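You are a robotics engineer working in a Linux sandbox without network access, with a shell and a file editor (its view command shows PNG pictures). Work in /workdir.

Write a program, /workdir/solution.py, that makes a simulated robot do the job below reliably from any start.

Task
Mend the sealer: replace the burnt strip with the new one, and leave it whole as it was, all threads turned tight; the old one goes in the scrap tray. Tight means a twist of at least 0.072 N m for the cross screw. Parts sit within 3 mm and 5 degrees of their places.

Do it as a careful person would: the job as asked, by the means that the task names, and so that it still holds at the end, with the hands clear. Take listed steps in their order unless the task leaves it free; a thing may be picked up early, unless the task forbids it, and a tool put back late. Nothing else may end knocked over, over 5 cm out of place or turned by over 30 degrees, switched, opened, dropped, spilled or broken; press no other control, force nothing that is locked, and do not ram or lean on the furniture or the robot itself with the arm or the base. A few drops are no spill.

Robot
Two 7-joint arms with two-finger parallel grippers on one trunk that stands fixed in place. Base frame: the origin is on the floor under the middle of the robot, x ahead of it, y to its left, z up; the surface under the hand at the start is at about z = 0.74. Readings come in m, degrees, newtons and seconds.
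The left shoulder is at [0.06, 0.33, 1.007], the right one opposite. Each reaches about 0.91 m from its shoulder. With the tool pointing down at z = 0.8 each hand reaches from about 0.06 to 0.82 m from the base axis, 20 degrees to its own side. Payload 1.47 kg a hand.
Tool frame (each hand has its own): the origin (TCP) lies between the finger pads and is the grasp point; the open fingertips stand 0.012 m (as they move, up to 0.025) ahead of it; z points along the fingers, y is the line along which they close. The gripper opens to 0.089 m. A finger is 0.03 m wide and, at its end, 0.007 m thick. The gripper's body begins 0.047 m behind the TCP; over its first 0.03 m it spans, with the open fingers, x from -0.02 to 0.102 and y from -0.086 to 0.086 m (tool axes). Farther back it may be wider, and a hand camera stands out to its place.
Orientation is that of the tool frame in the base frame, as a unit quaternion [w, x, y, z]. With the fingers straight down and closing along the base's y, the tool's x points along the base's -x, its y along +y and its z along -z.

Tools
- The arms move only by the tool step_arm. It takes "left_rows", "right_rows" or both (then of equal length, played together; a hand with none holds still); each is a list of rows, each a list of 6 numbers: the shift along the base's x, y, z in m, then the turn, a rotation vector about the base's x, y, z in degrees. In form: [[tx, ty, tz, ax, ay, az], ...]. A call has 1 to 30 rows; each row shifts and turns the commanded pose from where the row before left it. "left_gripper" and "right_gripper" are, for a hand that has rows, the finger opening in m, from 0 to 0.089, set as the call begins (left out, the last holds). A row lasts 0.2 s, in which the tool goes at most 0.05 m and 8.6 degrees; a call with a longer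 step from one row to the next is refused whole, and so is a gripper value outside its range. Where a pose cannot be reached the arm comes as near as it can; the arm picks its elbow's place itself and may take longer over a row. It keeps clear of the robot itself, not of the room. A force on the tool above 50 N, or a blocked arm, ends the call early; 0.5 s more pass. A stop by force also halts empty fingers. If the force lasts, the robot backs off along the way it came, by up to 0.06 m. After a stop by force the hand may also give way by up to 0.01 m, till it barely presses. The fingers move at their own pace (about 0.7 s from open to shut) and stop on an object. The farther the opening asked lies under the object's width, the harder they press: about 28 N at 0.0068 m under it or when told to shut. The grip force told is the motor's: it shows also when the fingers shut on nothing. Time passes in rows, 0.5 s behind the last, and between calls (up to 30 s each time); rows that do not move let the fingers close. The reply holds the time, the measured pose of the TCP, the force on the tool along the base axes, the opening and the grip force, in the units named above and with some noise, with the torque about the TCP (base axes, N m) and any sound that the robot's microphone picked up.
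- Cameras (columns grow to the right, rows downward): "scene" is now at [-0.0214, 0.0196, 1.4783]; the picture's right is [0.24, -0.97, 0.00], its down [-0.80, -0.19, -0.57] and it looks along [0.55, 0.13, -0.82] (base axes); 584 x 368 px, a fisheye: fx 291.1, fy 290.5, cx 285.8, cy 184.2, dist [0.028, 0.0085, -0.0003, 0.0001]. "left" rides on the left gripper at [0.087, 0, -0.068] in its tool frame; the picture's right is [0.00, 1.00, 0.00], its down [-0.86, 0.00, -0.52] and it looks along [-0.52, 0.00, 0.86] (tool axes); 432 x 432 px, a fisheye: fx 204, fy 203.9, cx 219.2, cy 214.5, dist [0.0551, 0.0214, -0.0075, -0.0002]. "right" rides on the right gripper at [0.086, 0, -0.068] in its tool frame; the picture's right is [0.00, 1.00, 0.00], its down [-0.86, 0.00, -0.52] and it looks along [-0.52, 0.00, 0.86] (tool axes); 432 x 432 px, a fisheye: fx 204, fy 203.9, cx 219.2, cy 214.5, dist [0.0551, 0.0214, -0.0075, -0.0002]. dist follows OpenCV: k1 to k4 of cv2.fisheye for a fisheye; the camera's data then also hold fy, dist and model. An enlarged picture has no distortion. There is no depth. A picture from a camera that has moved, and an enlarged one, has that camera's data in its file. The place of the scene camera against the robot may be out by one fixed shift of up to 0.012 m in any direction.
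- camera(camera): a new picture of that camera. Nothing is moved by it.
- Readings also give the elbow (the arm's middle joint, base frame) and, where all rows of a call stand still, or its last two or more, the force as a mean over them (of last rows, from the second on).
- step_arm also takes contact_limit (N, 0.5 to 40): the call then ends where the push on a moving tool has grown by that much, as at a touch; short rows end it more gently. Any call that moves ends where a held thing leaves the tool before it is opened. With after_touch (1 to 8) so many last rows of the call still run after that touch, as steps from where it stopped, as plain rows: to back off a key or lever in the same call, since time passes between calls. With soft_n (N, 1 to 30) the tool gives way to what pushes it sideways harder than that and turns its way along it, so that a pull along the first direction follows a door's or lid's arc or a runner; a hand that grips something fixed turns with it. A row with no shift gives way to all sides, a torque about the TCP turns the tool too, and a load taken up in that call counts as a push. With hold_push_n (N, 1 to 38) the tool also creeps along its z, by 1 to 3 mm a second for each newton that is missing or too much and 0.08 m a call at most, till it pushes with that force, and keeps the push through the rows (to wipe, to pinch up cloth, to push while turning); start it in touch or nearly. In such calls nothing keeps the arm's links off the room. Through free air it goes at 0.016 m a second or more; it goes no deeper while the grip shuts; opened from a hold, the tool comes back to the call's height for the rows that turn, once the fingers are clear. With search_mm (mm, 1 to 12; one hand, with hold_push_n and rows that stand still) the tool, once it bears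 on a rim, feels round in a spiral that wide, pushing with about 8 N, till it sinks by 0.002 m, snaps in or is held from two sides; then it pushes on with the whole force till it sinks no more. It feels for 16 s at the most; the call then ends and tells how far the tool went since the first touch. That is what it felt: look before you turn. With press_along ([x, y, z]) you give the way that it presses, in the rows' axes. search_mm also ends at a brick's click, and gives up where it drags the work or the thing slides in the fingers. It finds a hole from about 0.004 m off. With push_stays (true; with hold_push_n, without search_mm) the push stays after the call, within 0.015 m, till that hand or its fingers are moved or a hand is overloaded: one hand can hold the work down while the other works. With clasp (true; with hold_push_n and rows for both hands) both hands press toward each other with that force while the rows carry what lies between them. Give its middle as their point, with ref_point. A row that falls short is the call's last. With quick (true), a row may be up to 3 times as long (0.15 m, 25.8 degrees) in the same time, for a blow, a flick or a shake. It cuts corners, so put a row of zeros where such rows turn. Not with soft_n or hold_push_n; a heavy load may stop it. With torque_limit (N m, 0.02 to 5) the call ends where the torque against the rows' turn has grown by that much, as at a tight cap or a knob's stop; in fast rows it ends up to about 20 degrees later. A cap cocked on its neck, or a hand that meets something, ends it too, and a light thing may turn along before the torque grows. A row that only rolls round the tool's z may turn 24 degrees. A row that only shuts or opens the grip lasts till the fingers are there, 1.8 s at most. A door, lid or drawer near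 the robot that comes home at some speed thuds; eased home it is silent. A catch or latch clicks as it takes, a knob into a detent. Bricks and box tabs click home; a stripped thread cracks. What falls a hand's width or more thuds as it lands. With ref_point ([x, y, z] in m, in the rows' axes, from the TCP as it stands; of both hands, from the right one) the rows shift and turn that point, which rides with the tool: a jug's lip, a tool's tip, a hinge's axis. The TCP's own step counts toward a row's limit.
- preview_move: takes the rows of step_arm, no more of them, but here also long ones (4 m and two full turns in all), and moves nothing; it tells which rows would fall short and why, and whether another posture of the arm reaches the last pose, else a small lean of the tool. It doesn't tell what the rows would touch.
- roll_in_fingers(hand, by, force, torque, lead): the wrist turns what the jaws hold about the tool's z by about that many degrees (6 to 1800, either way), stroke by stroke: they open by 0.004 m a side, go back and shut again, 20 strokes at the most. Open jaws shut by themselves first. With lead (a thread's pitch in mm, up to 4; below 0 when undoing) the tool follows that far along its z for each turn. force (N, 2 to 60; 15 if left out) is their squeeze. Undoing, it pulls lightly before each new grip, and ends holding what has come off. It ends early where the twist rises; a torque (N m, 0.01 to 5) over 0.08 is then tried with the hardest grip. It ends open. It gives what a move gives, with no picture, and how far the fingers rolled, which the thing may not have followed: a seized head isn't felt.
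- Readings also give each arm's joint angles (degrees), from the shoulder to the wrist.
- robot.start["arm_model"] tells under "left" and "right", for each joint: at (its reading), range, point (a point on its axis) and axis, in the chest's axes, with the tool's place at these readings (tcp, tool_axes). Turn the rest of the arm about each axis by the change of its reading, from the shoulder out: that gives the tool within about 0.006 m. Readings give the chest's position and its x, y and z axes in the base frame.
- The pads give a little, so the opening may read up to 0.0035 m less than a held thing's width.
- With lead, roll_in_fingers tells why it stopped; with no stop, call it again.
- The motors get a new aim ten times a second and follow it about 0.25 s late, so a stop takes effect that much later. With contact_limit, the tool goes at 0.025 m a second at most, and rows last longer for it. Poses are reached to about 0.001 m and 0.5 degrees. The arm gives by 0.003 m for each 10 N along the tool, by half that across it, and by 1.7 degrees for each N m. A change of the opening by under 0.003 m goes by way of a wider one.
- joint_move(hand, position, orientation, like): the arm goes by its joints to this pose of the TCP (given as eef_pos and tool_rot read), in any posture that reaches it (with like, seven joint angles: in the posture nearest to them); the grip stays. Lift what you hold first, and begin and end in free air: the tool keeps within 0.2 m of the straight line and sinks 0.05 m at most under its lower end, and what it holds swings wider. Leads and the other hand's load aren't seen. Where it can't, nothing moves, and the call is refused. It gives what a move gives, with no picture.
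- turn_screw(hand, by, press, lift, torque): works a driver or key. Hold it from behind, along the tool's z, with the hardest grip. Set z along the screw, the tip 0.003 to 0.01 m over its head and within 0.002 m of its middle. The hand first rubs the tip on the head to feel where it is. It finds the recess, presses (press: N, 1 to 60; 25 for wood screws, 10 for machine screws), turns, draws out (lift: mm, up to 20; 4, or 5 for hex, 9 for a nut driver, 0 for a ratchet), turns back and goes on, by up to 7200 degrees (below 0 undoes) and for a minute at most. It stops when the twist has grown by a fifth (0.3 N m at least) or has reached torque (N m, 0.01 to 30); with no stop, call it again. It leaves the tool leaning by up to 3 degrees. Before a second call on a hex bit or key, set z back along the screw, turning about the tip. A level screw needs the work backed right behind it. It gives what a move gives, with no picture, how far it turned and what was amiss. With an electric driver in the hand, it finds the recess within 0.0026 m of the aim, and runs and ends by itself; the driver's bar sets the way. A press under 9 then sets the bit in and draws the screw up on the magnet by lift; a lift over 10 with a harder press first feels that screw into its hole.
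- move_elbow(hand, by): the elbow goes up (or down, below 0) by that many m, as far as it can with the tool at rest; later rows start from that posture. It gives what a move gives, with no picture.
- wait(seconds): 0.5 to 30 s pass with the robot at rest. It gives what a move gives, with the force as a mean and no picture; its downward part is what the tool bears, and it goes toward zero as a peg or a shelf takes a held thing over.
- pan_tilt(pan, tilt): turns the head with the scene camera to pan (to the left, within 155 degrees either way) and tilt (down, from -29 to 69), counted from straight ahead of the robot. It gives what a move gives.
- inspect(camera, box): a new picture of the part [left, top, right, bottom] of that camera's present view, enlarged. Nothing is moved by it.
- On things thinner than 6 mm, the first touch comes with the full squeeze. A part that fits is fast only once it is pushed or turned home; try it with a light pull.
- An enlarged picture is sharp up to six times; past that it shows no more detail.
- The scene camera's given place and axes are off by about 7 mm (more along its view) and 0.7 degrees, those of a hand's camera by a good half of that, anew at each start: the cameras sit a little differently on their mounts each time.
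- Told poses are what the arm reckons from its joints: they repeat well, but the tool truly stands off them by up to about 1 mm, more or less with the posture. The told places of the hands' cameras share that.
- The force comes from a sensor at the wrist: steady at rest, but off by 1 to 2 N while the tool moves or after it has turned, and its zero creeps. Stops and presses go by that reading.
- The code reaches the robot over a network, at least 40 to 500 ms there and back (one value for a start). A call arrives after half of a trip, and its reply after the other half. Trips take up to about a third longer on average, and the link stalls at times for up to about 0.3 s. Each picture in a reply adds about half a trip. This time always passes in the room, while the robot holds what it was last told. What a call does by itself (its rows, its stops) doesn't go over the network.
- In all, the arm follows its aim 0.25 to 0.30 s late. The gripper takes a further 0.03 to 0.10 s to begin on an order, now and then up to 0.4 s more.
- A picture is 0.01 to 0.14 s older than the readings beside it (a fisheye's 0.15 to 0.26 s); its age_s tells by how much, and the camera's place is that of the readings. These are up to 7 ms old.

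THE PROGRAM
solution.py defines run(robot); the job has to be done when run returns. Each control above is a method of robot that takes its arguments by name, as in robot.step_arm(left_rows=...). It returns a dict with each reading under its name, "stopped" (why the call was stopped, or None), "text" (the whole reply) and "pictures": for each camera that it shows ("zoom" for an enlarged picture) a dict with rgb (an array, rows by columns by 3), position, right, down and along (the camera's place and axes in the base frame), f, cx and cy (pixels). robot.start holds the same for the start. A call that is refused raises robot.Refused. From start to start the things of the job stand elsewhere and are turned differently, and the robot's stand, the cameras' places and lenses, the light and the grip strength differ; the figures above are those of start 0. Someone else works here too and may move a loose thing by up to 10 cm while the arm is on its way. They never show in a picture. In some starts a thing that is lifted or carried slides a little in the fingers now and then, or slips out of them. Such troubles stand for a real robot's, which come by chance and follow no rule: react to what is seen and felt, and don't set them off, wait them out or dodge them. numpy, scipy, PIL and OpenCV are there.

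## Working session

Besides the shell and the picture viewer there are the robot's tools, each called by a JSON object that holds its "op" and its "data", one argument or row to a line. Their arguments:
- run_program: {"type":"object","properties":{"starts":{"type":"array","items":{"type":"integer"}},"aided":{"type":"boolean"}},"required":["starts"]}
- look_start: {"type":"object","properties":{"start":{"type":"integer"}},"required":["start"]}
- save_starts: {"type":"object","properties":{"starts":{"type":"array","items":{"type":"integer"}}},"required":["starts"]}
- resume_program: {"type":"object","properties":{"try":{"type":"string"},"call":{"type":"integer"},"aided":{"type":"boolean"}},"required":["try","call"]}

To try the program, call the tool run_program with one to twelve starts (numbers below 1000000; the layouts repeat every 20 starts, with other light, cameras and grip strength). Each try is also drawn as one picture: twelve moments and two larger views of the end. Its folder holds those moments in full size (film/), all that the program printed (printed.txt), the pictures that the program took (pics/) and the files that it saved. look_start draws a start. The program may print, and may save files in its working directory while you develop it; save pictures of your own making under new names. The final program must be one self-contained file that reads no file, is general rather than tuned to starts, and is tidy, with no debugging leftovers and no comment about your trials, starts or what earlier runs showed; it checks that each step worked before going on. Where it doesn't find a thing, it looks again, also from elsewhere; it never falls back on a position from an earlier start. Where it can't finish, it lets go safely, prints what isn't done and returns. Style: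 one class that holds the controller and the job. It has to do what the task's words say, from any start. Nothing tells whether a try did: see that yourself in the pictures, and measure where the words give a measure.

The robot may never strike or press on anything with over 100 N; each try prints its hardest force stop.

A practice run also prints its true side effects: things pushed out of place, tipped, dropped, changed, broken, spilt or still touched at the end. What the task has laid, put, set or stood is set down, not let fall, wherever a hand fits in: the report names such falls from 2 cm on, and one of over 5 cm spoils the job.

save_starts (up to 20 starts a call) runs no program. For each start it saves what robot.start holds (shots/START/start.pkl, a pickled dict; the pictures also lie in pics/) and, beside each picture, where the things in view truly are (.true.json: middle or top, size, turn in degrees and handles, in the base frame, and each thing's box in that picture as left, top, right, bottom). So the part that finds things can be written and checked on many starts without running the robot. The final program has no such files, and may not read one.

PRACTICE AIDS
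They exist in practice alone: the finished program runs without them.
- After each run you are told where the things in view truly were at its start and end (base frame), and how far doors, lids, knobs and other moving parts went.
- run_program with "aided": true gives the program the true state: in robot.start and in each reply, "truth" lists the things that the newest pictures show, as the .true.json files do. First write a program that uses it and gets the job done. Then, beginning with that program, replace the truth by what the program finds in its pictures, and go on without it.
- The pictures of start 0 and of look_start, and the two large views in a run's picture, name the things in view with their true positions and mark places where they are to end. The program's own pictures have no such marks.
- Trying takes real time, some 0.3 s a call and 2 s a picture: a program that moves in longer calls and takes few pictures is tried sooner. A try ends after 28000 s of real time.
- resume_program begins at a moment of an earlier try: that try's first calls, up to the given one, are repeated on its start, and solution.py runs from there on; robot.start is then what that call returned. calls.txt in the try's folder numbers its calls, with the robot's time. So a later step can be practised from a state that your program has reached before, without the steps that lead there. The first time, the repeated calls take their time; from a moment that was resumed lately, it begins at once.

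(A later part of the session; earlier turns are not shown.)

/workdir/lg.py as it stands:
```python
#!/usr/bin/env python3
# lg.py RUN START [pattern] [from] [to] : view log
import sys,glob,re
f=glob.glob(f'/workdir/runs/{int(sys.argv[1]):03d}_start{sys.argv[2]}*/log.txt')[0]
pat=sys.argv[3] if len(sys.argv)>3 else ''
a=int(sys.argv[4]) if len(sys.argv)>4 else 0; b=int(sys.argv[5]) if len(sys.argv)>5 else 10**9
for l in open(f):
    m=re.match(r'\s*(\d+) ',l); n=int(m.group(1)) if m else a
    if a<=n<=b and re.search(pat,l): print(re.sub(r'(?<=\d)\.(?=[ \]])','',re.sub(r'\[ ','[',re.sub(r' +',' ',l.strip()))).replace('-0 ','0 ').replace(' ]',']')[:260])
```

```bash
cd /workdir; sed -n 420,800p job.py
```

```text
        """How a thing may lie near a point, likeliest first: each time a few rival poses, and their doubt.

        It may be at one of its haunts, or wherever something looks like it. Once it has been handled,
        it may also lie on the sealer, beside the board, on its side or askew.
        """
        model, handled, small = thing.kind, thing.rested is not None, thing.kind.length < 30
        known = [pose for pose in self.haunts(thing) if np.linalg.norm((pose[:3, 3] - point)[:2]) < 0.15]
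        views = [self.snap(hand, point + (x, y, 0), 0.2) for x in (-0.07, 0.07) for y in (-0.07, 0.07)
                 ] if small else [self.snap(hand)]
        supports = [(self.on_board(0, 0, z=z), area) for z, area in LEVELS[:(4 if small else 2) if handled else 1]]
        lies = model.lies + model.upsets * handled
        yield from (([pose], AT_REST) for pose in known)
        footings = self.guesses(thing, views, supports)
        yield from (([footing @ lie for lie in lies], AT_REST) for footing in footings)
        yield from (([pose], ASKEW) for pose in known)
        if handled and not small:
            table = raised(self.on_board(0, 0), TABLE_TOP - BOARD_TOP)
            beside = [footing for footing in self.guesses(thing, views, [(table, TABLE)])[:2]
                      if not self.over_board([footing[:3, 3]], 10)[0]]
            yield from (([footing @ lie for lie in lies], AT_REST) for footing in beside)
            for footing in footings[:2] + beside[:1]:
                yield [self.settle(thing, footing, lie, self.camera_pose(hand)[:3, 3]) for lie in lies], ASKEW

    def judge(self, thing, hand, poses, doubt):
        """The best of some rival poses after a close look, and its mark."""
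        view, fits = self.snap(hand, poses[0][:3, 3], (1.3 * thing.kind.length + 50) * MM), []
        for thing.pose in poses:
            pose, mark = self.match(thing, [view] if view else [], *doubt)
            fits.append((pose, mark - 0.1 * (len(fits) >= len(thing.kind.lies))))
        thing.pose, mark = max(fits, key=lambda fit: fit[1])
        return self.match(thing, self.look(hand, thing), *doubt) if mark > 0.4 else (thing.pose, mark)

    def judge_screw(self, screw, hand, poses, doubt):
        """The same for a screw, whose lies look alike from above: views from two sides have to agree."""
        point, bulky = poses[0][:3, 3], filling(gripper(self.opening(hand), camera=True))
        over, views, fits = shift(*point[:2], max(point[2] + 0.09, BOARD_TOP + 0.14)), [], []
        for angle in (0, 90, 180):
            goal = over @ turn(z=angle * SIDE[hand]) @ DOWN @ shift(x=0.03)
            if self.reaches(hand, goal) and not self.bumps(apply(goal, bulky), 0.012):
                self.travel(hand, goal)
                views += filter(None, [self.snap(hand, point, 0.06)])
        for screw.pose in poses:
            screw.pose, _ = self.match(screw, views, *doubt)
            marks = sorted(self.match(screw, [view], doubt[0], np.zeros(6))[1] for view in views)
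            fits.append((screw.pose, sum(marks[-2:]) / 2))
        return max(fits, key=lambda fit: fit[1])

    def spot(self, thing, hand, point):
        """Looks for a thing under a hand, near a point; tells whether it was found."""
        best, judge = (None, FOUND, AT_REST), self.judge_screw if "screw" in thing.name else self.judge
        try:
            for poses, doubt in self.notions(thing, hand, point):
                pose, mark = judge(thing, hand, poses, doubt)
                if mark > best[1] and (self.expected(thing, pose) or not self.sunk(thing, pose, 0.6)):
                    best = pose, mark, doubt
                if best[1] >= SURE:
                    break
        finally:
            thing.pose, _, thing.doubt = best
        return thing.pose is not None

    def places_to_look(self, thing):
        """Where a thing was last, where the head's camera suspects it, and then the whole board."""
        if thing.last is not None:
            yield thing.last
        if any(colour in COLOURS for colour, *_ in thing.kind.paint):
            self.clear_hands()
            yield from self.guesses(thing, self.overview(), [(self.on_board(0, 0), TABLE)])[:3]
        yield from (self.on_board(x, y) for x in (-100, 110) for y in (300, 100, -100, -300))

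    def overview(self):
        return [self.snap("scene", (0.45, y, BOARD_TOP), 0.62) for y in (0.02, -0.23, 0.27)]

    def search(self, thing):
        """Finds a thing whose place is not known, with a hand's camera from above."""
        if thing.pose is not None:
            return
        self.free_hands()
        for place in self.places_to_look(thing):
            spot = np.clip(apart(self.things["body"].pose, place)[:2], (-120, -380), (110, 330))
            point = self.on_board(*spot)[:3, 3]
            goals = {hand: shift(*point + (0, 0, 0.24)) @ turn(z=90 * side) @ DOWN for hand, side in SIDE.items()}
            hand = min(SIDE, key=lambda one: (not self.reaches(one, goals[one]), one not in self.correction,
                                              -SIDE[one] * point[1]))
            self.prepare(hand)
            self.travel(hand, goals[hand])
            if self.opening(hand) < 45:
                self.set_fingers(hand, 70)
            if self.spot(thing, hand, point):
                return
        raise RuntimeError(f"the {thing.name} is nowhere to be seen")

    def find_sealer(self):
        sealer, body = self.things["sealer"], self.things["body"]
        for thing in self.things.values():
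            thing.pose = None
        self.clear_hands()
        self.call("pan_tilt", pan=next(self.pans), tilt=56)
        self.snap("scene")
        found = []
        for footing in self.guesses(sealer, self.overview(), [(shift(z=BOARD_TOP), ((200, 850), (-500, 500)))])[:2]:
            view = self.snap("scene", footing[:3, 3], 0.48)
            for lie in sealer.kind.lies if view else ():
                sealer.pose = footing @ lie
                found.append(self.match(sealer, [view], *FROM_AFAR))
        sealer.pose = None
        pose, mark = max(found, key=lambda one: one[1], default=(None, 0))
        if mark < 0.35:
            raise RuntimeError("the sealer is nowhere to be seen")
        body.pose = shift(*pose[:2, 3], BOARD_TOP) @ turn(z=heading(pose)) @ body.kind.lies[0]
        for name in set(PLACES) - {"new strip"}:
            self.things[name].pose = body.pose @ PLACES[name]
        self.move(body, body.pose)
        self.prepare("left")
        for name in PLACES:
            self.things[name].rested = self.things[name].pose
        self.search(self.things["new strip"])

    def find_tools(self):
        self.prepare("right")
        for name in ("tray", "driver", "left holder", "right holder"):
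            self.search(self.things[name])
        self.driver_home = self.things["driver"].pose

    def calibrate(self, hand):
        """Finds how a hand's camera truly sits, from its fingers and from the sealer seen from three sides.

        The arm's readings get an offset, so that both hands agree on where the sealer is.
        """
        body, side, mount = self.things["body"], SIDE[hand], self.mount[hand]
        rough, fingers, terms, offsets = body.pose, [], [], []

        def seen(numbers, view, station):
            """The numbers: the camera's error, the sealer's, and the arm's at each station."""
            sealer = nudge(rough, numbers[6:12] + numbers[12 + 6 * station:18 + 6 * station])
            return inv(nudge(view["told"], numbers[:6])) @ sealer

        self.travel(hand, self.on_board(-90, 200 * side, 90 * side, 190) @ DOWN)
        for opening in (89, 50):
            self.set_fingers(hand, opening)
            view = self.snap(hand, apply(self.tool[hand], (0, 0, 0.01)), (opening + 50) * MM)
            fingers += 2 * [(view, finger_edges(self.opening(hand)))]
        by, _ = best_nudge([(view, form, inv(mount), []) for view, form in fingers],
                           (4, 4, 6, 0, 0, 0), (10, 10, 16, 0, 0, 0))
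        self.correction[hand] = apart(mount, inv(by) @ mount)
        for station, (x, y, angle) in enumerate(((0, -60, 90), (0, 200, 90), (0, 140, 0), (-20, 140, 180))):
            self.travel(hand, self.on_board(x, y * side, angle * side, 190) @ DOWN)
            views = self.look(hand, body)
            for span in ((25, 25, 0, 0, 0, 0), (6, 6, 4, 0, 0, 0)):
                self.move(body, self.match(body, views, (8, 8, 3, 0.5, 0.5, 1), span)[0])
            offsets += list(apart(rough, body.pose))
            terms += [(view, body.kind.form, partial(seen, view=view, station=station), self.covers(view, body))
                      for view in views]
            self.move(body, rough)
        terms += [(view, form, lambda numbers: inv(nudge(mount, numbers[:6])), []) for view, form in fingers]
        doubt = [4, 4, 7, 0.5, 0.5, 0.5, 15, 15, 1, 0, 0, 1.5] + [0.6, 0.6, 0.6, 0.1, 0.1, 0.1] * 4
        numbers, mark = adjust(terms, doubt, (2, 2, 1.5, 1, 0.6, 0.4), np.r_[self.correction[hand], [0] * 6, offsets])
        if mark < PASSABLE:
            raise RuntimeError(f"the {hand} camera's views of the sealer disagree")
        self.correction[hand], measured = numbers[:6], nudge(rough, numbers[6:12])
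        if OTHER[hand] not in self.correction:
            self.anchor = raised(measured, (rough - measured)[2, 3])
        self.offset[hand] = (self.anchor - measured)[:3, 3]
        self.aim[hand], self.tool[hand] = (shift(*self.offset[hand]) @ poses[hand] for poses in (self.aim, self.tool))

    def prepare(self, hand):
        """Makes a hand ready to work: the other one out of its way, its camera calibrated."""
        self.stand_by(OTHER[hand])
        if hand not in self.correction:
            try:
                self.calibrate(hand)
            except RuntimeError:
                self.correction.pop(hand, None)
                raise
        self.move(self.things["body"], self.anchor)

    # ------------------------------------------------------------ picking and placing

    @staticmethod
    def top_face(thing, pose):
        """The face that is uppermost when a thing has that pose: its axes and its width."""
        return max(thing.kind.faces, key=lambda face: (pose @ face[0])[2, 2])

    def choose_grip(self, hand, thing, proper, pose=None):
        """The tool's pose in the thing's axes for a grip from above; None if the hand has no reach or no room.

        A proper grip is the one to fit the thing with; any other serves to lay it elsewhere.
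        A bar that lies rolled is gripped higher up, so that the lower finger clears the board.
        """
        _, along, tips, side = thing.kind.grip
        if side == 0:
            side = -SIDE[hand]
            if pose is None and abs(heading(thing.pose)) > 90:
                thing.pose = thing.pose @ turn(z=180)
        pose = thing.pose if pose is None else pose
        axes, width = self.top_face(thing, pose)
        slides = (0, 15, -15, 30, -30, 50, -50) if len(thing.kind.faces) == 4 else (0,)
        leans = (0,) if "screw" in thing.name else (0, 25, -25)
        stands = [(0, 0)] if proper else [(lean, flip) for lean in leans for flip in (0, 180)]
        tips += 15 * abs((pose @ axes)[2, 0]) * (len(slides) > 1)
        grips = (axes @ shift(0, (along * side + slide) * MM, (tips + 0.2 * abs(lean)) * MM) @ turn(z=flip - 90 * side)
                 @ DOWN @ turn(y=lean) @ shift(z=-fingertips(width) * MM) for lean, flip in stands for slide in slides)
        points = filling(gripper(width + 0.7 * thing.kind.play, camera=True))
        snug = pose is thing.pose and self.expected(thing, pose)
        return next((grip for grip in grips if (pose @ grip)[2, 2] < -0.75 and self.reaches(hand, pose @ grip)
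                     and (snug or not self.bumps(apply(pose @ grip, points), -0.001, [thing.name]))), None)

    def pick(self, hand, thing, proper=True):
        """Ends with the thing in the hand's fingers, not yet lifted."""
        for go in range(10):
            if thing.hand == hand and (thing.proper or not proper):
                return
            self.free_hands(but=thing)
            self.search(thing)
            if thing.hand:
                self.park(thing.hand, thing.name, hand)
                continue
            helpers = [one for one in (hand, OTHER[hand]) if self.choose_grip(one, thing, False) is not None]
            grip = self.choose_grip(hand, thing, proper)
            if grip is not None:
                self.prepare(hand)
                self.reach_for(hand, thing, grip, by_feel=go > 1)
                thing.proper = proper and grip[2, 2] < -0.9
            elif helpers:
                self.park(helpers[0], thing.name, hand)
            else:
                self.make_room(thing)
        raise RuntimeError(f"the {thing.name} could not be gripped")

    def reach_for(self, hand, thing, grip, by_feel):
        """One go at gripping a thing. It is looked at on the way down, since it may have been moved.

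        By feel, the hand goes on even if the close views show too little, and grips wherever it touches down.
        """
        axes, width = self.top_face(thing, thing.pose)
        top = apply(inv(axes), filling(thing.kind.form))[:, 2].max() - thing.kind.grip[2] * MM + 0.004

        def aim(height):
            return thing.pose @ shift(*axes[:3, 2] * height) @ grip

        self.travel(hand, aim(top + 0.046))
        self.set_fingers(hand, width + thing.kind.play)
        for height, play in ((top + 0.046, 15), (top, 5), (0, 4)):
            if height == 0:
                self.glide(hand, aim(top), 0.004)
            goal = aim(height)
            touched = height <= top and self.glide(hand, goal, 0.004 if height else 0.0015, touch=3.5)
            blocked = touched and apart(goal, self.tool[hand])[2] < -2.5 and not (by_feel and height == 0)
            if touched and not blocked and "screw" not in thing.name:
                self.back_off(hand, 0.001)
            seen = self.measure(thing, self.look(hand, thing)) or height == 0 or (by_feel and height == top)
            if blocked or not seen or np.abs(apart(goal, aim(height))).max() > play:
                if height <= top:
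                    self.back_off(hand, top + 0.02 - height)
                if not seen:
                    self.lose(thing)
                return
        self.glide(hand, aim(0) @ shift(z=apart(aim(0), self.aim[hand])[2] * MM), 0.004)
        self.set_fingers(hand, 0)
        if abs(self.opening(hand) - width) > (1.5 if width < 10 else 4.5):
            self.set_fingers(hand, width + thing.kind.play)
            self.back_off(hand, top + 0.02)
            self.lose(thing)
            return
        thing.rested = thing.pose
        self.take_hold(hand, thing, grip, width)

    def take_hold(self, hand, thing, grip, width):
        """The shut fingers have drawn the thing to their middle and square to them."""
        held = inv(self.tool[hand]) @ thing.pose
        held = turn(*np.degrees(np.cross((held @ grip)[:3, 1], (0, 1, 0)))) @ held
        held[1, 3] -= (held @ grip)[1, 3]
        thing.doubt = END_ON if "screw" in thing.name or grip is FROM_BEHIND else IN_FINGERS
        thing.hand, thing.grip, thing.width = hand, inv(held), width
        self.set_tool(hand, self.tool[hand])

    def ways_out(self, thing):
        """The ways by which a thing can be shifted to where a hand can grip it, shortest first.

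        A long thing can only be pushed along or across itself.
        """
        ways = []
        for angle in heading(thing.pose) + np.arange(0, 360, 90) if thing.kind.length > 70 else range(0, 360, 45):
            roomy = False
            for length in np.arange(0.008, 0.26, 0.008):
                way = turn(z=angle)[:3, 0] * length
                pose = shift(*way) @ thing.pose
                if self.sunk(thing, pose, 0.6) or not self.over_board([pose[:3, 3]], 25)[0] and length > 0.06:
                    break
                before, roomy = roomy, any(self.choose_grip(hand, thing, False, pose) is not None for hand in SIDE)
                if before and roomy:
                    ways.append(way)
                    break
        return sorted(ways, key=np.linalg.norm)

    def make_room(self, thing):
        """Shifts a thing that cannot be gripped as it lies.

        Shut fingers push it from behind, or press on a round one and roll it, if need be only a part of the way.
        One that stands on end is pushed over, and a bar that leans to its side is pushed upright.
        """
        points, fingers = apply(thing.pose, filling(thing.kind.form)), filling(gripper(0, camera=True))
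        axis, middle = thing.pose[:3, 2 if "screw" in thing.name else 1], points.mean(0)
        up, height = (thing.pose @ self.top_face(thing, thing.pose)[0])[:3, 2], np.ptp(points[:, 2])
        bar, upended = len(thing.kind.faces) == 4, abs(axis[2]) > 0.7
        leaning = bar and abs(np.cross(axis, up)[2]) > 0.4
        top = np.r_[middle[:2], points[np.linalg.norm((points - middle)[:, :2], axis=1) < 0.025, 2].max()]
        ways = ([turn(z=angle)[:3, 0] * 0.7 * height for angle in (180, 90, 270, 0)] if upended else
                [-0.6 * height * up * (1, 1, 0)] if leaning else self.ways_out(thing))
        for whole, way in product((True, False), ways):
            ahead = unit(way)
            behind = middle + ahead * (((points - middle) @ ahead).min() - 0.013)
            behind[2] = points[:, 2].min() + (0.65 * height if upended or leaning else 0.003)
            strokes = [(behind, way + 0.007 * ahead if whole else 0.025 * ahead, False)]
            if not bar and not upended and abs(axis @ ahead) < 0.5:
                strokes.append((top, 1.7 * way if whole else 0.04 * ahead, True))
            hands = sorted(SIDE, key=lambda one: -SIDE[one] * middle[1])
            for (point, stroke, pressing), aside, hand, flip in product(strokes, (0, 6, -6, 12, -12), hands, (0, 180)):
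                facing = turn(z=np.degrees(np.arctan2(-ahead[0], ahead[1])) + flip) @ DOWN
                start = shift(*point) @ facing @ shift(aside * MM, 0, -fingertips(0) * MM)
                if all(self.reaches(hand, pose) and not self.bumps(apply(pose, fingers), 0, [thing.name])
                       for pose in (shift(*stroke * share) @ start for share in np.linspace(0, 1, 7))):
                    return self.shove(hand, thing, start, stroke, pressing)
        self.lose(thing)
        raise RuntimeError(f"the {thing.name} lies out of reach")

    def shove(self, hand, thing, start, stroke, pressing):
        self.prepare(hand)
        self.set_fingers(hand, 0)
        self.travel(hand, raised(start, 0.04))
        self.lose(thing)
        self.glide(hand, raised(start, -0.012 * pressing), 0.002, touch=3)
        count = min(int(np.linalg.norm(stroke) / 0.002), 30)
        rows = [[*map(float, stroke / count), 0.0, 0.0, 0.0]] * count
        self.act(hand, "step_arm", **{hand + "_rows": rows}, **{"hold_push_n": 5} if pressing else {"contact_limit": 7})
        self.aim[hand], thing.last = self.tool[hand], shift(*stroke) @ thing.last
        self.back_off(hand, 0.03)

    def lift(self, hand, thing, proper=True):
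        """Picks a thing up and draws it clear of where it was."""
        self.pick(hand, thing, proper)
        way = np.array([0, 0, 0.03 if thing.name == "arm" else 0.018])
        if thing.name == "pin":
            across, along, up = apart(self.things["body"].pose @ PLACES["pin"], thing.pose)[:3]
            if np.hypot(across, up) < 6 and along > -49:
                way = (self.things["body"].pose @ PLACES["pin"])[:3, 1] * (-50 - along) * MM
        screwed = "screw" in thing.name and self.in_place(thing, 8)
        if not (self.unthread(hand, thing) if screwed else self.pull(hand, shift(*way) @ self.aim[hand])):
            if screwed:
                self.threaded[thing.name] = 0
            self.release(hand, thing, thing.rested)
            raise RuntimeError(f"the {thing.name} does not come free")

    def unthread(self, hand, screw):
        """Draws a gripped screw out of its hole, and tells whether it came.

        While the thread's very end holds it, it is twisted under a light pull, by the few degrees there is room for.
        """
        def force_after(rise, angle):
            rows = [[0.0, 0.0, rise / 8, 0.0, 0.0, angle / 8]] * 8 + [[0.0] * 6] * 3
            self.act(hand, "step_arm", **{hand + "_rows": rows}, ref_point=(screw.pose - self.tool[hand])[:3, 3].tolist())
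            return self.reading[hand + "_ft_force"][2]

        for twists in ((7, -14, 14), (14,), (14,), (14, -14, 14)):
            rest = force_after(0, 0)
            for rise, angle in [(0.0025, 0)] + [(0, angle) for angle in twists]:
                if force_after(rise, angle) > rest - 1.6:
                    self.aim[hand] = self.tool[hand]
                    return self.pull(hand, raised(self.aim[hand], 0.016), 5)
            force_after(-0.0025, 0)
            self.set_fingers(hand, screw.width + 3.5)
            force_after(0, -14)
            self.set_fingers(hand, 0)
        self.aim[hand] = self.tool[hand]
        return False

    def place(self, hand, thing, base, offset, way, within=None, wall=(0, 0, 0)):
        """Brings the held thing to base.pose @ offset, the last stretch from 'way' (mm, in its axes), and lets go.

        With 'within' (mm) it is a close fit: the base is measured too, and the way in is felt for if need be.
        With 'wall' (mm) it is set down that far from a wall and then pushed against it.
```

```bash
cd /workdir; sed -n 800,1250p job.py
```

```text
        With 'wall' (mm) it is set down that far from a wall and then pushed against it.
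        Where the thing or the hand hides the base from straight above, that is measured from beside.
        A thing that cannot be made out in the fingers is laid down by touch.
        """
        length, across = np.linalg.norm(way), EYE[np.equal(way, 0)]
        covering = within and (thing.name == "arm" or thing.grip[2, 2] > -0.7)
        thing.bound = base.pose @ offset

        def aim(gap, aside=(0, 0)):
            return base.pose @ offset @ shift(*(np.multiply(way, gap / length) + aside @ across - wall) * MM) @ thing.grip

        def sight(base_too):
            views = self.look(hand, thing, *([base] if base_too else []))
            seen = self.check_grip(thing, views)
            if within and base.name == "body" and not thing.proper:
                raise RuntimeError(f"the {thing.name} has shifted in the fingers")
            if base_too:
                self.measure(base, views)
            return seen

        def short():
            return apart(base.pose @ offset, thing.pose)[:3] @ way / length

        self.travel(hand, shift(-0.09 if covering else 0, 0, 0.035) @ aim(length))
        if not sight(within) and not within:
            self.glide(hand, aim(-25), 0.0012, touch=4)
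            return self.release(hand, thing, thing.pose)
        self.glide(hand, raised(aim(length), 0.035), 0.01)
        if self.glide(hand, aim(length), 0.004, touch=4):
            self.back_off(hand, 0.02)
            raise RuntimeError(f"something is in the way of the {thing.name}")
        for _ in range(3 if within else 1):
            sight(within and not covering)
            step = apart(self.aim[hand], aim(length))
            self.glide(hand, aim(length), 0.004)
            if np.abs(step).max() < 1:
                break
        self.feel_in(hand, aim, short, within, 10 if thing.name == "pin" else 4)
        if within:
            self.measure(thing, self.look(hand, thing))
        gap = short()
        if gap > (within or 7):
            self.aim[hand] = self.tool[hand]
            self.pull(hand, shift(*(aim(length) - aim(gap))[:3, 3]) @ self.aim[hand])
            raise RuntimeError(f"the {thing.name} stopped {gap:.1f} mm short of its place")
        if any(wall) and not self.glide(hand, shift(*base.pose[:3, :3] @ wall * 2.2 * MM) @ self.aim[hand], 0.001, touch=5):
            raise RuntimeError(f"the {thing.name} has not met its stop")
        self.release(hand, thing, base.pose @ offset)

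    def feel_in(self, hand, aim, short, within, push):
        """Moves a thing in till it touches. If a close fit stops short, it is eased off and tried a little aside."""
        deepest, tries, aside = np.inf, None, FEELING[0]
        while True:
            self.glide(hand, aim(-3 if within else -5, aside), 0.0012, touch=push)
            gap, before = short(), aside
            if gap < deepest - 1.5:
                deepest, tries = gap, iter(FEELING[0 if aside.any() else 1:])
            aside = next(tries, None)
            if not within or gap <= within or aside is None:
                return
            self.pull(hand, aim(gap + 1.6, before))
            self.glide(hand, aim(gap + 1.6, aside), 0.004, touch=push)

    def release(self, hand, thing, pose):
        """Opens the fingers, backs away and sees that the thing lies near that pose."""
        thing.hand, thing.pose, thing.rested, thing.bound, thing.doubt = None, pose, pose, None, AT_REST
        self.set_fingers(hand, thing.width + min(thing.kind.play, 10))
        self.back_off(hand, 0.03)
        self.glide(hand, self.aim[hand] @ shift(z=-0.025))
        if not self.measure(thing, self.look(hand, thing)):
            self.lose(thing)
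            self.search(thing)
        if np.linalg.norm((thing.pose - pose)[:3, 3]) > 0.02:
            raise RuntimeError(f"the {thing.name} is not where it was let go")

    def set_down(self, hand, thing, wish, taker=None):
        """Lays the held thing on the free spot of the board nearest to the wish; a taker must reach it there."""
        body, own = self.things["body"], filling(thing.kind.form)
        points = np.vstack([own, apply(thing.grip, filling(gripper(thing.width + 16, True)))])
        ticks = np.arange(-0.2, 0.21, 0.01)
        for x, y in sorted(((x, y) for x in ticks for y in ticks), key=lambda step: np.hypot(*step)):
            goal = shift(x, y) @ wish
            if self.over_board(apply(goal, own), 12).all() and self.reaches(hand, goal @ thing.grip) \
                    and all(np.linalg.norm(goal[:2, 3] - spot) > 0.035 for spot in self.blocked) \
                    and not self.bumps(apply(goal, points), 0.006, [thing.name]) \
                    and (not taker or self.choose_grip(taker, thing, True, goal) is not None):
                try:
                    return self.place(hand, thing, body, inv(body.pose) @ goal, 10 * goal[2, :3].round())
                except RuntimeError as error:
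                    if "in the way" in str(error) or "short of its place" in str(error):
                        self.blocked.append(goal[:2, 3])
                    raise
        raise RuntimeError(f"there is no room for the {thing.name}")

    def stow(self, screw):
        """Stands a screw in its holder; for one that lay on its side the hand tips over."""
        holder, body = self.things[screw.name.replace("screw", "holder")], self.things["body"]
        holder.pose = shift(*(holder.pose - body.pose)[:3, 3]) @ body.pose
        if screw.grip[2, 2] > -0.7:
            self.travel("right", raised(holder.pose, 0.09) @ turn(z=-90) @ DOWN)
        self.place("right", screw, holder, np.eye(4), (0, 0, 16), 7)

    def park(self, hand, name, taker):
        """One hand lays a thing aside, right side up, where the taker can get a proper grip on it."""
        thing = self.things[name]
        self.lift(hand, thing, proper=False)
        if "screw" in name and hand == "right" and thing.grip[2, 0] > -0.5:
            return self.stow(thing)
        while len(thing.kind.faces) == 4 and thing.grip[2, 2] > -0.5:
            self.roll_over(thing)
        self.set_down(thing.hand, thing, self.on_board(*PARKING[name]) @ thing.kind.lies[0], taker)

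    def free_hands(self, but=None):
        for hand in SIDE:
            thing = self.held(hand)
            if thing is None or thing is but:
                continue
            if thing.name == "driver":
                self.put_driver_back()
            else:
                self.park(hand, thing.name, hand)

    def hand_over(self, thing, grip, width):
        """The other hand takes a held thing with that grip, and the giver backs away."""
        giver, taker = thing.hand, OTHER[thing.hand]
        self.set_fingers(taker, width + 39)
        self.travel(taker, thing.pose @ grip @ shift(z=-0.1))
        if self.glide(taker, thing.pose @ grip, 0.004, touch=5):
            raise RuntimeError("the hands met wrongly")
        if grip is FROM_BEHIND and self.glide(taker, self.aim[taker] @ shift(z=0.0205), 0.002, touch=3.5):
            self.back_off(taker, 0.001)
        self.set_fingers(taker, 0)
        if not -5 < self.opening(taker) - width < 9:
            raise RuntimeError(f"the {taker} hand missed the {thing.name}")
        self.take_hold(taker, thing, grip, width)
        self.set_fingers(giver, self.opening(giver) + 30)
        self.glide(giver, self.aim[giver] @ shift(z=-0.1), 0.015)

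    def roll_over(self, thing):
        """Passes a bar to the other hand, which grips it a quarter turn nearer to its top."""
        giver, taker, options = thing.hand, OTHER[thing.hand], []
        for angle in (180, 0):
            stand = turn(z=angle) @ DOWN
            stand = shift((self.things["body"].pose - stand @ inv(thing.grip))[0, 3], 0, 0.97) @ stand
            options.append((*self.top_face(thing, turn(x=90 * SIDE[taker]) @ stand @ inv(thing.grip)), stand))
        axes, width, stand = max(options, key=lambda option: option[0][2, 2].round())
        self.travel(giver, stand)
        self.check_grip(thing, self.look(giver, thing))
        along = thing.grip[1, 3] + (0.048 if thing.grip[1, 3] < 0.005 else -0.048)
        grips = [axes @ shift(0, along, thing.kind.grip[2] * MM) @ turn(z=angle) @ DOWN @ shift(z=-fingertips(width) * MM)
                 for angle in (90, -90)]
        self.hand_over(thing, max(grips, key=lambda grip: (thing.pose @ grip)[0, 0]), width)
        self.stand_by(giver)
        self.travel(taker, shift(*self.aim[taker][:3, 3]) @ turn(z=180) @ DOWN)

    # ------------------------------------------------------------ the steps

    def take_out(self, name):
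        screw, holder = self.things[name], self.things[name.replace("screw", "holder")]
        for _ in range(3):
            self.undo(name)
            if not screw.hand and np.linalg.norm(apart(holder.pose, screw.pose)[:3]) < 6 and screw.pose[2, 2] > 0.9:
                return
            self.park("right", name, "right")
        raise RuntimeError(f"the {name} is not in its holder")

    def scrap(self):
        thing, tray = self.things["burnt strip"], self.things["tray"]
        self.search(tray)
        self.lift("right", thing)
        self.travel("right", raised(tray.pose, 0.05) @ turn(z=180 * (abs(heading(tray.pose)) > 90)) @ thing.grip)
        if not self.measure(tray, [self.snap("right")]):
            self.lose(tray)
            raise RuntimeError("the tray is not where it was")
        self.place("right", thing, tray, shift(z=-16 * MM) @ turn(z=180 * (abs(heading(tray.pose)) > 90)), (0, 0, 10))

    def install(self, hand, name):
        """Fits a part. If it has twice not gone in, it gets a new grip and the part beneath it is set anew."""
        thing, body = self.things[name], self.things["body"]
        way, short, off, wall = FITTING[name.split()[-1]]
        offset = PLACES[name] @ shift(z=THREAD * ("screw" in name))
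        thing.balked += bool(thing.hand)
        if thing.balked > 1:
            self.free_hands()
            if name in BENEATH:
                self.install(hand, BENEATH[name])
            thing.balked = 0
        self.lift(hand, thing)
        self.place(hand, thing, body, offset, way, short, wall)
        if not self.in_place(thing, off):
            raise RuntimeError(f"the {name} does not sit right")
        thing.pose = body.pose @ offset

    def wielded(self):
        """Tells whether the left hand holds the driver from behind."""
        driver = self.things["driver"]
        return driver.hand == "left" and driver.grip[1, 2] > 0.6

    def pass_driver(self):
        """Passes the driver to the other hand: the left one holds it from behind, the right one by its neck."""
        driver = self.things["driver"]
        giver, meeting = driver.hand, shift(self.things["body"].pose[0, 3]) @ MEETING
        aside = shift(meeting[0, 3] - 0.07, -0.25, 0.95) @ turn(z=90) @ DOWN
        loose = giver == "left" and not self.sight_driver()
        self.travel("right", aside)
        if giver == "right" and not (self.check_grip(driver, self.look("right", driver)) and driver.proper):
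            raise RuntimeError("the driver has shifted in the fingers")
        self.travel(giver, meeting @ driver.grip)
        if loose:
            self.check_grip(driver, self.look("left", driver))
        self.hand_over(driver, FROM_BEHIND if giver == "right" else BY_NECK, driver.kind.grip[0])
        driver.proper = True
        self.travel("right", aside)

    def fetch_driver(self):
        if not self.wielded():
            self.lift("right", self.things["driver"])
            self.pass_driver()
        self.prepare("left")

    def put_driver_back(self):
        driver = self.things["driver"]
        if self.wielded():
            self.pass_driver()
        self.lift("right", driver)
        self.stand_by("left")
        self.set_down("right", driver, self.driver_home)

    def tip_over(self, pose, height):
        """The left tool's pose, upright, that has the driver's tip that far over a pose.

        Each time the bit has missed the recess, it comes at another angle.
        """
        upright = turn(z=heading(self.things["body"].pose) + (90, 120, 60)[self.misses % 3]) @ DOWN
        tip = (upright @ inv(self.things["driver"].grip) @ BIT)[:3, 3]
        return shift(*pose[:3, 3] + (0, 0, height) - tip) @ upright

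    def sight_driver(self):
        """Feels on the bare board how far the driver stands out of the left hand, then sees how it leans.

        Tells whether it is still held well. A narrow grip means that it has slid down to its very end.
        """
        driver, spot = self.things["driver"], self.on_board(80, 10)
        if self.opening("left") < 24:
            driver.grip[1, 3] = min(driver.grip[1, 3], -0.07)
        self.unwind("left")
        self.travel("left", self.tip_over(spot, 0.045))
        if not self.glide("left", self.tip_over(spot, -0.045), 0.004, touch=4):
            raise RuntimeError("the driver's tip does not reach the board")
        driver.grip = shift(y=(spot - driver.pose @ BIT)[2, 3]) @ driver.grip
        self.glide("left", raised(self.aim["left"], 0.05), 0.015)
        seen = self.check_grip(driver, self.look("left", driver))
        return seen and driver.grip[1, 2] > np.cos(np.radians(4.5)) and driver.grip[1, 3] > -0.038

    def sight_screw(self, screw):
        """Holds the driver, well gripped, over a screw and measures that; gives how high it stands (m)."""
        body = self.things["body"]
        self.fetch_driver()
        if not self.sight_driver() or self.misses % 5 == 4:
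            self.pass_driver()
            self.fetch_driver()
            self.sight_driver()
        self.travel("left", self.tip_over(screw.pose, 0.034))
        views = self.look("left", screw, body)
        self.measure(body, views)
        self.reckon(screw, 0)
        if not self.measure(screw, views, IN_HOLE):
            self.lose(screw)
            raise RuntimeError(f"the {screw.name} is not to be seen in its hole")
        screw.rested = screw.pose
        return apart(body.pose @ PLACES[screw.name], screw.pose)[2] * MM

    def reckon(self, screw, rise):
        """Takes a screw to be upright in its hole, and to have risen that far along its thread."""
        seat = self.things["body"].pose @ PLACES[screw.name]
        screw.pose = seat @ shift(z=np.clip(apart(seat, screw.pose)[2] * MM + rise, 0, THREAD))

    def drive(self, screw, by, torque):
        """One spell of turning a screw; gives why it ended and how far it turned."""
        goal = self.tip_over(screw.pose, 0.0095)
        self.glide("left", raised(goal, 0.0145), 0.004)
        if self.glide("left", goal, 0.002, touch=4):
            self.back_off("left", 0.005)
        reply = self.act("left", "turn_screw", hand="left", by=by, press=10, lift=4, torque=torque)
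        why, turned = reply["stopped"] or "", abs(reply.get("turned") or 0)
        self.misses = 0 if turned > 150 or "twist has grown" in why else self.misses + 1
        self.reckon(screw, -np.sign(by) * turned / 360 * PITCH)
        self.back_off("left", 0.03)
        return why, turned

    def undo(self, name):
        """Turns a screw out a little past its thread's end; much farther could cock it and wrench the driver.

        For a screw that is still in its thread, self.threaded counts the signs that the thread has run out.
        """
        screw = self.things[name]
        for _ in range(20):
            self.search(screw)
            if name not in self.threaded or not self.in_place(screw, 8):
                return
            height, signs = self.sight_screw(screw), self.threaded[name]
            if signs and height > (0.8 if signs < 2 else 0.45) * THREAD:
                del self.threaded[name]
                self.reckon(screw, THREAD)
            else:
                rest = float(360 * max(THREAD - height, 0) / PITCH + 400)
                why, turned = self.drive(screw, -rest, 0.4 if height < 0.25 * THREAD else 0.16)
                ended = 2 if "twist has grown" in why else turned > 0.9 * rest or "no further" in why
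                self.threaded[name] = signs + ended if ended and height > 0.25 * THREAD else 0
        raise RuntimeError(f"the {name} does not come loose")

    def tighten(self, name):
        """Turns a screw in until it stands low and has twice stopped the driver, the second time at once."""
        screw, stops, turned = self.things[name], 0, None
        self.search(screw)
        if screw.hand or not self.in_place(screw, 8):
            self.install("right", name)
        for _ in range(20):
            if self.sight_screw(screw) > 0.35 * THREAD:
                stops = 0
            elif stops > 1 and turned < 100:
                return
            why, turned = self.drive(screw, 7200, TWIST)
            stops, turned = (stops + 1, turned) if "twist has grown" in why else (stops, np.inf)
        raise RuntimeError(f"the {name} does not get tight")

    def clear_hands(self):
        for hand in SIDE:
            self.stand_by(hand)

    def recover(self):
        """After a trouble, an empty hand that is close to something opens and backs away."""
        self.aim = dict(self.tool)
        for hand in SIDE:
            if not self.held(hand) and (self.tool[hand][2, 3] < BOARD_TOP + 0.13 or self.tool[hand][2, 2] > -0.9):
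                self.set_fingers(hand, self.opening(hand) + 12)
                self.back_off(hand, 0.05)
        for hand in self.correction:
            if abs(self.reading[hand + "_joint angles"][0]) > 150:
                self.unwind(hand)

    def let_go(self):
        """Sets down whatever is still held, and takes the hands away."""
        self.attempt("set things down", self.free_hands)
        self.attempt("clear the hands", self.clear_hands)


def run(robot):
    Job(robot).run()
```

```bash
cd /workdir; cat parts.py; ./lg.py 038 202 'STEP|TROUBLE|SLIP|RELEASED|END' | tail -40
```

```text
# ---------------------------------------------------------------- the things (sizes in mm)
# A thing's y axis runs along it and its z axis points up. The sealer's own axes lie in the middle of
# its deck, y toward the hinge; the arm, the cover and the strips share them when they are in place.

COLOURS = {"blue": (-0.33, -0.27, -0.15), "black": (0.0, 0.0, -0.3), "red": (0.58, 0.0, -0.2),
           "orange": (0.19, 0.22, -0.09), "brown": (0.08, 0.05, -0.19), "wood": (0.12, 0.2, -0.13)}
BOTH = (-1, 1)
SCREW_HOLES = (-118, 118)
TABLE, BOARD = ((-225, 330), (-495, 470)), ((-200, 330), (-470, 410))
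DECK_HEIGHT = 62

# What a thing may lie on (height over the board, area): the board, the deck, the cover's tabs and its top.
LEVELS = [(0, BOARD), (DECK_HEIGHT, ((-60, 60), (-190, 190))), (DECK_HEIGHT + 3, ((-18, 18), (-133, 133))),
          (DECK_HEIGHT + 12, ((-18, 18), (-111, 111)))]


def kind(pieces, lies=(), spots=(), paint=(), top=0, grip=(0, 0, 0, 0), play=16, faces=(), upsets=None):
    """One kind of thing.

    lies: its poses on a level surface, the usual one first; spots: (x, y, z, size) of what is worth a close
    look; paint: (colour, half width, from y, to y) as it looks from above, at the height 'top';
    grip: (width, how far the fingers stand toward the camera, z of their tips, the camera's side
    along y, or 0 where both ends are alike); play: how much wider the fingers open for it;
    faces: for each other side that it can be gripped from, the axes that stand in for its own, and the width;
    upsets: its poses on a level surface after a fall.
    """
    upsets = [inv(axes) for axes, _ in faces] if upsets is None else upsets
    return SimpleNamespace(form=shape(*pieces), lies=lies, spots=spots, paint=paint, top=top, grip=grip, play=play,
                           faces=[(np.eye(4), grip[0]), *faces], upsets=upsets,
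                           length=np.ptp([patch[2:] for patch in paint] or [0]))


def bar_faces(half, low, high):
    """The sides and the underside of a bar of that section."""
    return [(shift(z=(low + high) / 2 * MM) @ turn(y=roll) @ shift(z=-(low + depth / 2) * MM), width)
            for roll, depth, width in ((90, 2 * half, high - low), (-90, 2 * half, high - low), (180, high - low, 2 * half))]


def either_way(pose):
    return [pose, turn(z=180) @ pose]


def strip(colour):
    return kind([block((-8, 8), (-100, 100), (0, 8), 0.3),
                 *(hole((0, 92 * s, 4 + 4 * up), 2, 2.7, up) for s in BOTH for up in BOTH),
                 block((-1.5, 1.5), (-86.3, 86.3), (7, 8), 0, "z- x+y+ x+y- x-y+ x-y-")],
                [np.eye(4), shift(z=8 * MM)], [(0, 88 * s, 8, 60) for s in BOTH],
                [(colour, 8, -100, 100), ("line", 1.5, -86, 86)], 8, (16, 0, 1.5, 0), faces=bar_faces(8, 0, 8))


def screw(outward):
    """The fingers grip a screw off their middle: upright to keep clear of the cover, lying to leave its shank free."""
    profile = [(-12, 2), (-11.5, 2.5), (0, 2.5), (0, 4.5), (2.9, 4.5), (4, 3.6)]
    lying = shift(0, 3 * MM, 4.5 * MM) @ turn(x=-79)
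    return kind([lathe(2, (0, 0, 0), profile, [1, 3, 4, 5], [1, 3])],
                [turn(z=angle) @ lying for angle in range(0, 360, 24)], [(0, 0, -2, 38)], (), 4, (9, outward, -1, 1), 5.5,
                [(inv(lying) @ shift(0, (15 - outward) * MM, 1.5 * MM), 9)],
                [shift(z=4 * MM) @ turn(x=180), shift(z=12 * MM)])


HOLDER = kind([lathe(2, (0, 0, 0), [(-16, 10), (0, 10)], [0, 1]), hole((0, 0, 0), 2, 4, 1)],
              [shift(z=16 * MM)], [(0, 0, 0, 45)], [("wood", 9.5, -9.5, 9.5)], 11)
BODY = [roughly(0.4, block((-42, 42), (-170, 170), (-59, -14), 5)),
        roughly(0.2, block((-34, 34), (-166, 166), (-14, 0), 0, "z-")),
        *(roughly(0.18, block((14 * s, 19 * s)[::s], (139, 165), (0, 44), 0.5, "z- x+y+ x-y+")) for s in BOTH),
        roughly(0.18, block((-19, 19), (163.4, 168.8), (0, 36.4), 0.5, "z- x+y- x-y-")),
        block((-14, 14), (141.2, 163.4), (0, 20.1), 0.5, "x- x+ y+"),
        *(hole((19 * s, 152, 32), 0, 3.6, s) for s in BOTH), *(hole((0, y, 0), 2, 2.6, 1) for y in SCREW_HOLES),
        *(lathe(2, (0, 92 * s, 0), [(0, 1.9), (5, 1.9), (7.1, 1)], [2], [0]) for s in BOTH),
        roughly(0.18, lathe(2, (0, -150, 0), [(0, 7), (20, 7)], [1]))]
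ARM = [roughly(0.18, block((-13, 13), (141, 164.5), (21, 43), 0.4, "y-")),
       roughly(0.2, block((-12.9, 12.9), (-168.2, 141), (21.3, 43), 1.5, "y+")),
       roughly(0.35, block((-17, 17), (-166.5, -78.5), (43, 58.5), 5.5)),
       roughly(0.3, block((-6, 6), (-100, 100), (16, 21.3), 0.5, "z+")),
       *(hole((13 * s, 152, 32), 0, 3.3, s) for s in BOTH)]
KINDS = {
    "sealer": kind([*BODY, *ARM, bulk((-14, 14), (-129, 129), (0, 12)), bulk((-38, -20), (143, 161), (23, 41))],
                   either_way(shift(z=DECK_HEIGHT * MM)), [(0, 135, 20, 130), (0, -120, 20, 150)], [("blue", 50, -170, 170)], 50),
    "body": kind(BODY, [shift(z=DECK_HEIGHT * MM)], [(0, 140, 20, 100), (0, -135, 0, 110)]),
    "arm": kind(ARM, [shift(z=-16 * MM)], [(0, 145, 43, 70), (0, -90, 52, 70), (0, -160, 52, 70)],
                [("blue", 15, -78, 163), ("black", 17, -168, -78)], 28, (25.8, 20, 24, -1),
                faces=bar_faces(12.9, 16, 43),
                upsets=[shift(z=height * MM) @ turn(x=tilt) @ turn(y=roll) @ shift(z=-32 * MM) for height, tilt, roll in
                        ((16.5, 0, 36), (16.5, 0, -36), (14.7, 0, 80), (14.7, 0, -80), (22, -3.5, 180))]),
    "pin": kind(
        [lathe(1, (0, 0, 0), [(-17.3, 6.9), (-15.3, 9), (0, 9), (0, 3), (42.5, 3), (45, 1.2)], [0, 2], [1, 3, 4])],
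        [shift(z=9 * MM)], [(0, 12, 0, 75)], [("red", 9, -17, 0), ("line", 3, 0, 44)], 11, (18, 17.5, -6.5, -1),
        upsets=[shift(0, -8.6 * MM, 17.3 * MM) @ turn(x=90)]),
    "cover": kind(
        [block((-14, 14), (-104, 104), (0, 11.8), 0, "z- y+ y-"),
         *(block((-14, 14), (104 * s, 107.2 * s)[::s], (0, 12), 0, "z-") for s in BOTH),
         *(block((-14, 14), (107.2 * s, 128.8 * s)[::s], (0, 3), 0, "z-") for s in BOTH),
         *(hole((0, y, 1.5 + 1.5 * up), 2, 3.3, up) for y in SCREW_HOLES for up in BOTH),
         *(line((14 * s, -128.8, 0), (14 * s, 128.8, 0), (0, 0, -1)) for s in BOTH),
         *(line((-14, 128.8 * s, 0), (14, 128.8 * s, 0), (0, 0, -1)) for s in BOTH)],
        [np.eye(4)], [(0, 112 * s, 5, 65) for s in BOTH], [("orange", 14, -104, 104)], 12, (28, 12, 2.5, 0),
        faces=bar_faces(14, 0, 12)),
    "burnt strip": strip("brown"),
    "new strip": strip("white"),
    "right screw": screw(-5.5),
    "left screw": screw(5.5),
    "driver": kind(
        [roughly(0.6, lathe(1, (0, 0, 0), [(-53, 8), (-46, 15), (-36.4, 16.1), (-5, 16.1), (10, 15.3), (24.9, 12.3),
                                           (31, 12.3), (42, 12.9), (47, 12), (50.5, 7)], [2, 5], [2, 3, 4, 6, 7])),
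         roughly(0.22, lathe(1, (0, 0, 0), [(50.5, 3), (136.7, 3), (149.4, 2.9), (153, 0.4)], [1]))],
        [shift(z=15.2 * MM) @ turn(x=-3.8)], [(0, 15, 0, 110), (0, 135, 0, 55)],
        [("black", 16, -36, 25), ("orange", 12, 25, 50), ("orange", 15, -52, -36), ("line", 3, 50, 150)], 17,
        (27, 38, -10, 1)),
    "right holder": HOLDER,
    "left holder": HOLDER,
    "tray": kind(
        [*(roughly(0.6, line((42.5 * s, -112, 0), (42.5 * s, 112, 0))) for s in BOTH),
         *(roughly(0.6, line((-30, 125 * s, 0), (30, 125 * s, 0))) for s in BOTH), bulk((-42, 42), (-124, 124), (-20, -16)),
         *(bulk((39 * s, 42 * s)[::s], (-124, 124), (-20, 0)) for s in BOTH),
         *(bulk((-42, 42), (121 * s, 124 * s)[::s], (-20, 0)) for s in BOTH)],
        [shift(z=20 * MM)], [(0, 0, 0, 290)], [("red", 42, -125, 125)], 15),
    "fixtures": kind([*(bulk((-150, -110), (y - 5, y + 5), (-62, -54)) for y in (210, 330)),
                      *(bulk((165 + 0.466 * z, 330), (-40, 380), (z, z + 30)) for z in range(-62, 200, 30))]),
}

# Where the parts belong, in the sealer's axes.
PLACES = {"arm": np.eye(4), "cover": np.eye(4), "burnt strip": np.eye(4), "new strip": np.eye(4),
          "pin": shift(-20.5 * MM, 152 * MM, 32 * MM) @ turn(z=-90),
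          "right screw": shift(0, SCREW_HOLES[0] * MM, 3 * MM), "left screw": shift(0, SCREW_HOLES[1] * MM, 3 * MM)}
THREAD, PITCH = 5 * MM, 0.8 * MM


def fingertips(opening):
    """How far (mm) the fingertips stand ahead of the TCP; the fingers swing on links."""
    return np.sqrt(55 ** 2 - (opening / 2 - 9) ** 2) - 29.9


def gripper(opening, camera=False):
    half, tip = opening / 2, fingertips(opening)
    pieces = [bulk((-27, 27), (-50, 50), (-170, -47))]
    for s in BOTH:
        for x, inner, outer, z in ((14.6, 0, 7, (-45, 0)), (12, 3, 12, (-45, -14)), (16, 3, 25, (-70, -42))):
            pieces.append(bulk((-x, x), ((half + inner) * s, (half + outer) * s)[::s], np.add(z, tip)))
        pieces.append(bulk((-16, 16), ((half / 2 + 8) * s, (half + 42) * s)[::s], (-75, tip - 60)))
    if camera:
        pieces += [bulk((27, 104), (-25, 25), (-110, -50)), bulk((-45, 45), (-45, 45), (-260, -100))]
    return shape(*pieces)


def finger_edges(opening):
    """The outline of the fingers' ends, as their own camera sees it."""
    half, tip = opening / 2, fingertips(opening)
    return shape(*(piece for s in BOTH for piece in (
        line((-9, (half - 0.1) * s, tip - 2.8), (9, (half - 0.1) * s, tip - 2.8), (0, -s, 0)),
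        line((-13.4, (half - 0.1) * s, tip - 30), (-13.4, (half - 0.1) * s, tip - 8), (0, -s, 0)),
        line((15, (half + 6.85) * s, tip - 13), (15, (half + 6.85) * s, tip - 5), (1, 0, 0)),
        line((13.9, (half + 2.8) * s, tip - 1), (13.9, (half + 6.6) * s, tip - 1), (1, 0, 0)))))
0 0 STEP 0 find the sealer real 0
42 59 STEP 1 pull the hinge pin real 90
72 109 RELEASED pin [0.39 0.33 0 0 0 -0.01]
72 109 STEP 2 lift off the arm real 147
113 161 RELEASED arm [-1.9 -0.2 0 0 0 0.11]
113 161 STEP 3 find the tools real 217
187 284 STEP 4 undo the right screw real 460
292 606 STEP 5 undo the left screw real 873
378 907 STEP 6 lay the driver down real 1341
418 977 RELEASED driver [-2.13 -0.24 -0.02 0 0.04 -0.6]
418 977 STEP 7 take out the right screw real 1438
454 1028 RELEASED right screw [0.15 0.2 0 0 0 -0.03]
454 1028 STEP 8 take out the left screw real 1519
498 1091 RELEASED left screw [0.2 0 0 0 0 -0.01]
498 1091 STEP 9 lift off the cover real 1615
540 1144 RELEASED cover [-0.19 0.44 0 0 0 -0.14]
540 1144 STEP 10 lay the burnt strip in the scrap tray real 1698
585 1198 RELEASED burnt strip [0.02 0.26 0 0 0 0.09]
585 1198 STEP 11 set the new strip on its pegs real 1788
644 1272 RELEASED new strip [-0.49 0.18 0 0 0 -0.04]
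644 1272 STEP 12 set the cover on real 1922
694 1337 RELEASED cover [-0.15 0.35 0 0 0 -0.25]
694 1337 STEP 13 set the left screw in real 2032
732 1386 RELEASED left screw [0.27 -0.05 0 0 0 -0.04]
732 1386 STEP 14 set the right screw in real 2118
767 1430 RELEASED right screw [-0.05 0.38 0 0 0 -0.03]
767 1430 STEP 15 tighten the left screw real 2184
924 1943 STEP 16 tighten the right screw real 3019
1013 2270 STEP 17 put the driver back real 3394
1053 2341 RELEASED driver [-0.49 0.19 0.01 0 0 -0.06]
1053 2341 STEP 18 set the arm in its fork real 3448
1114 2420 RELEASED arm [-0.41 -3.01 0 0 0 0.02]
1114 2420 STEP 19 push the hinge pin in real 3519
1272 2632 TROUBLE the pin stopped 36.4 mm short of its place
1329 2704 TROUBLE the pin stopped 36.5 mm short of its place
1346 2730 RELEASED pin [0.24 0.43 0 0 0 -0.07]
1429 2835 TROUBLE the arm has not met its stop
1450 2861 RELEASED arm [-2.02 1.23 0 0 0 0.29]
1527 2955 TROUBLE the arm stopped 6.5 mm short of its place
1527 2955 END real 4012
```

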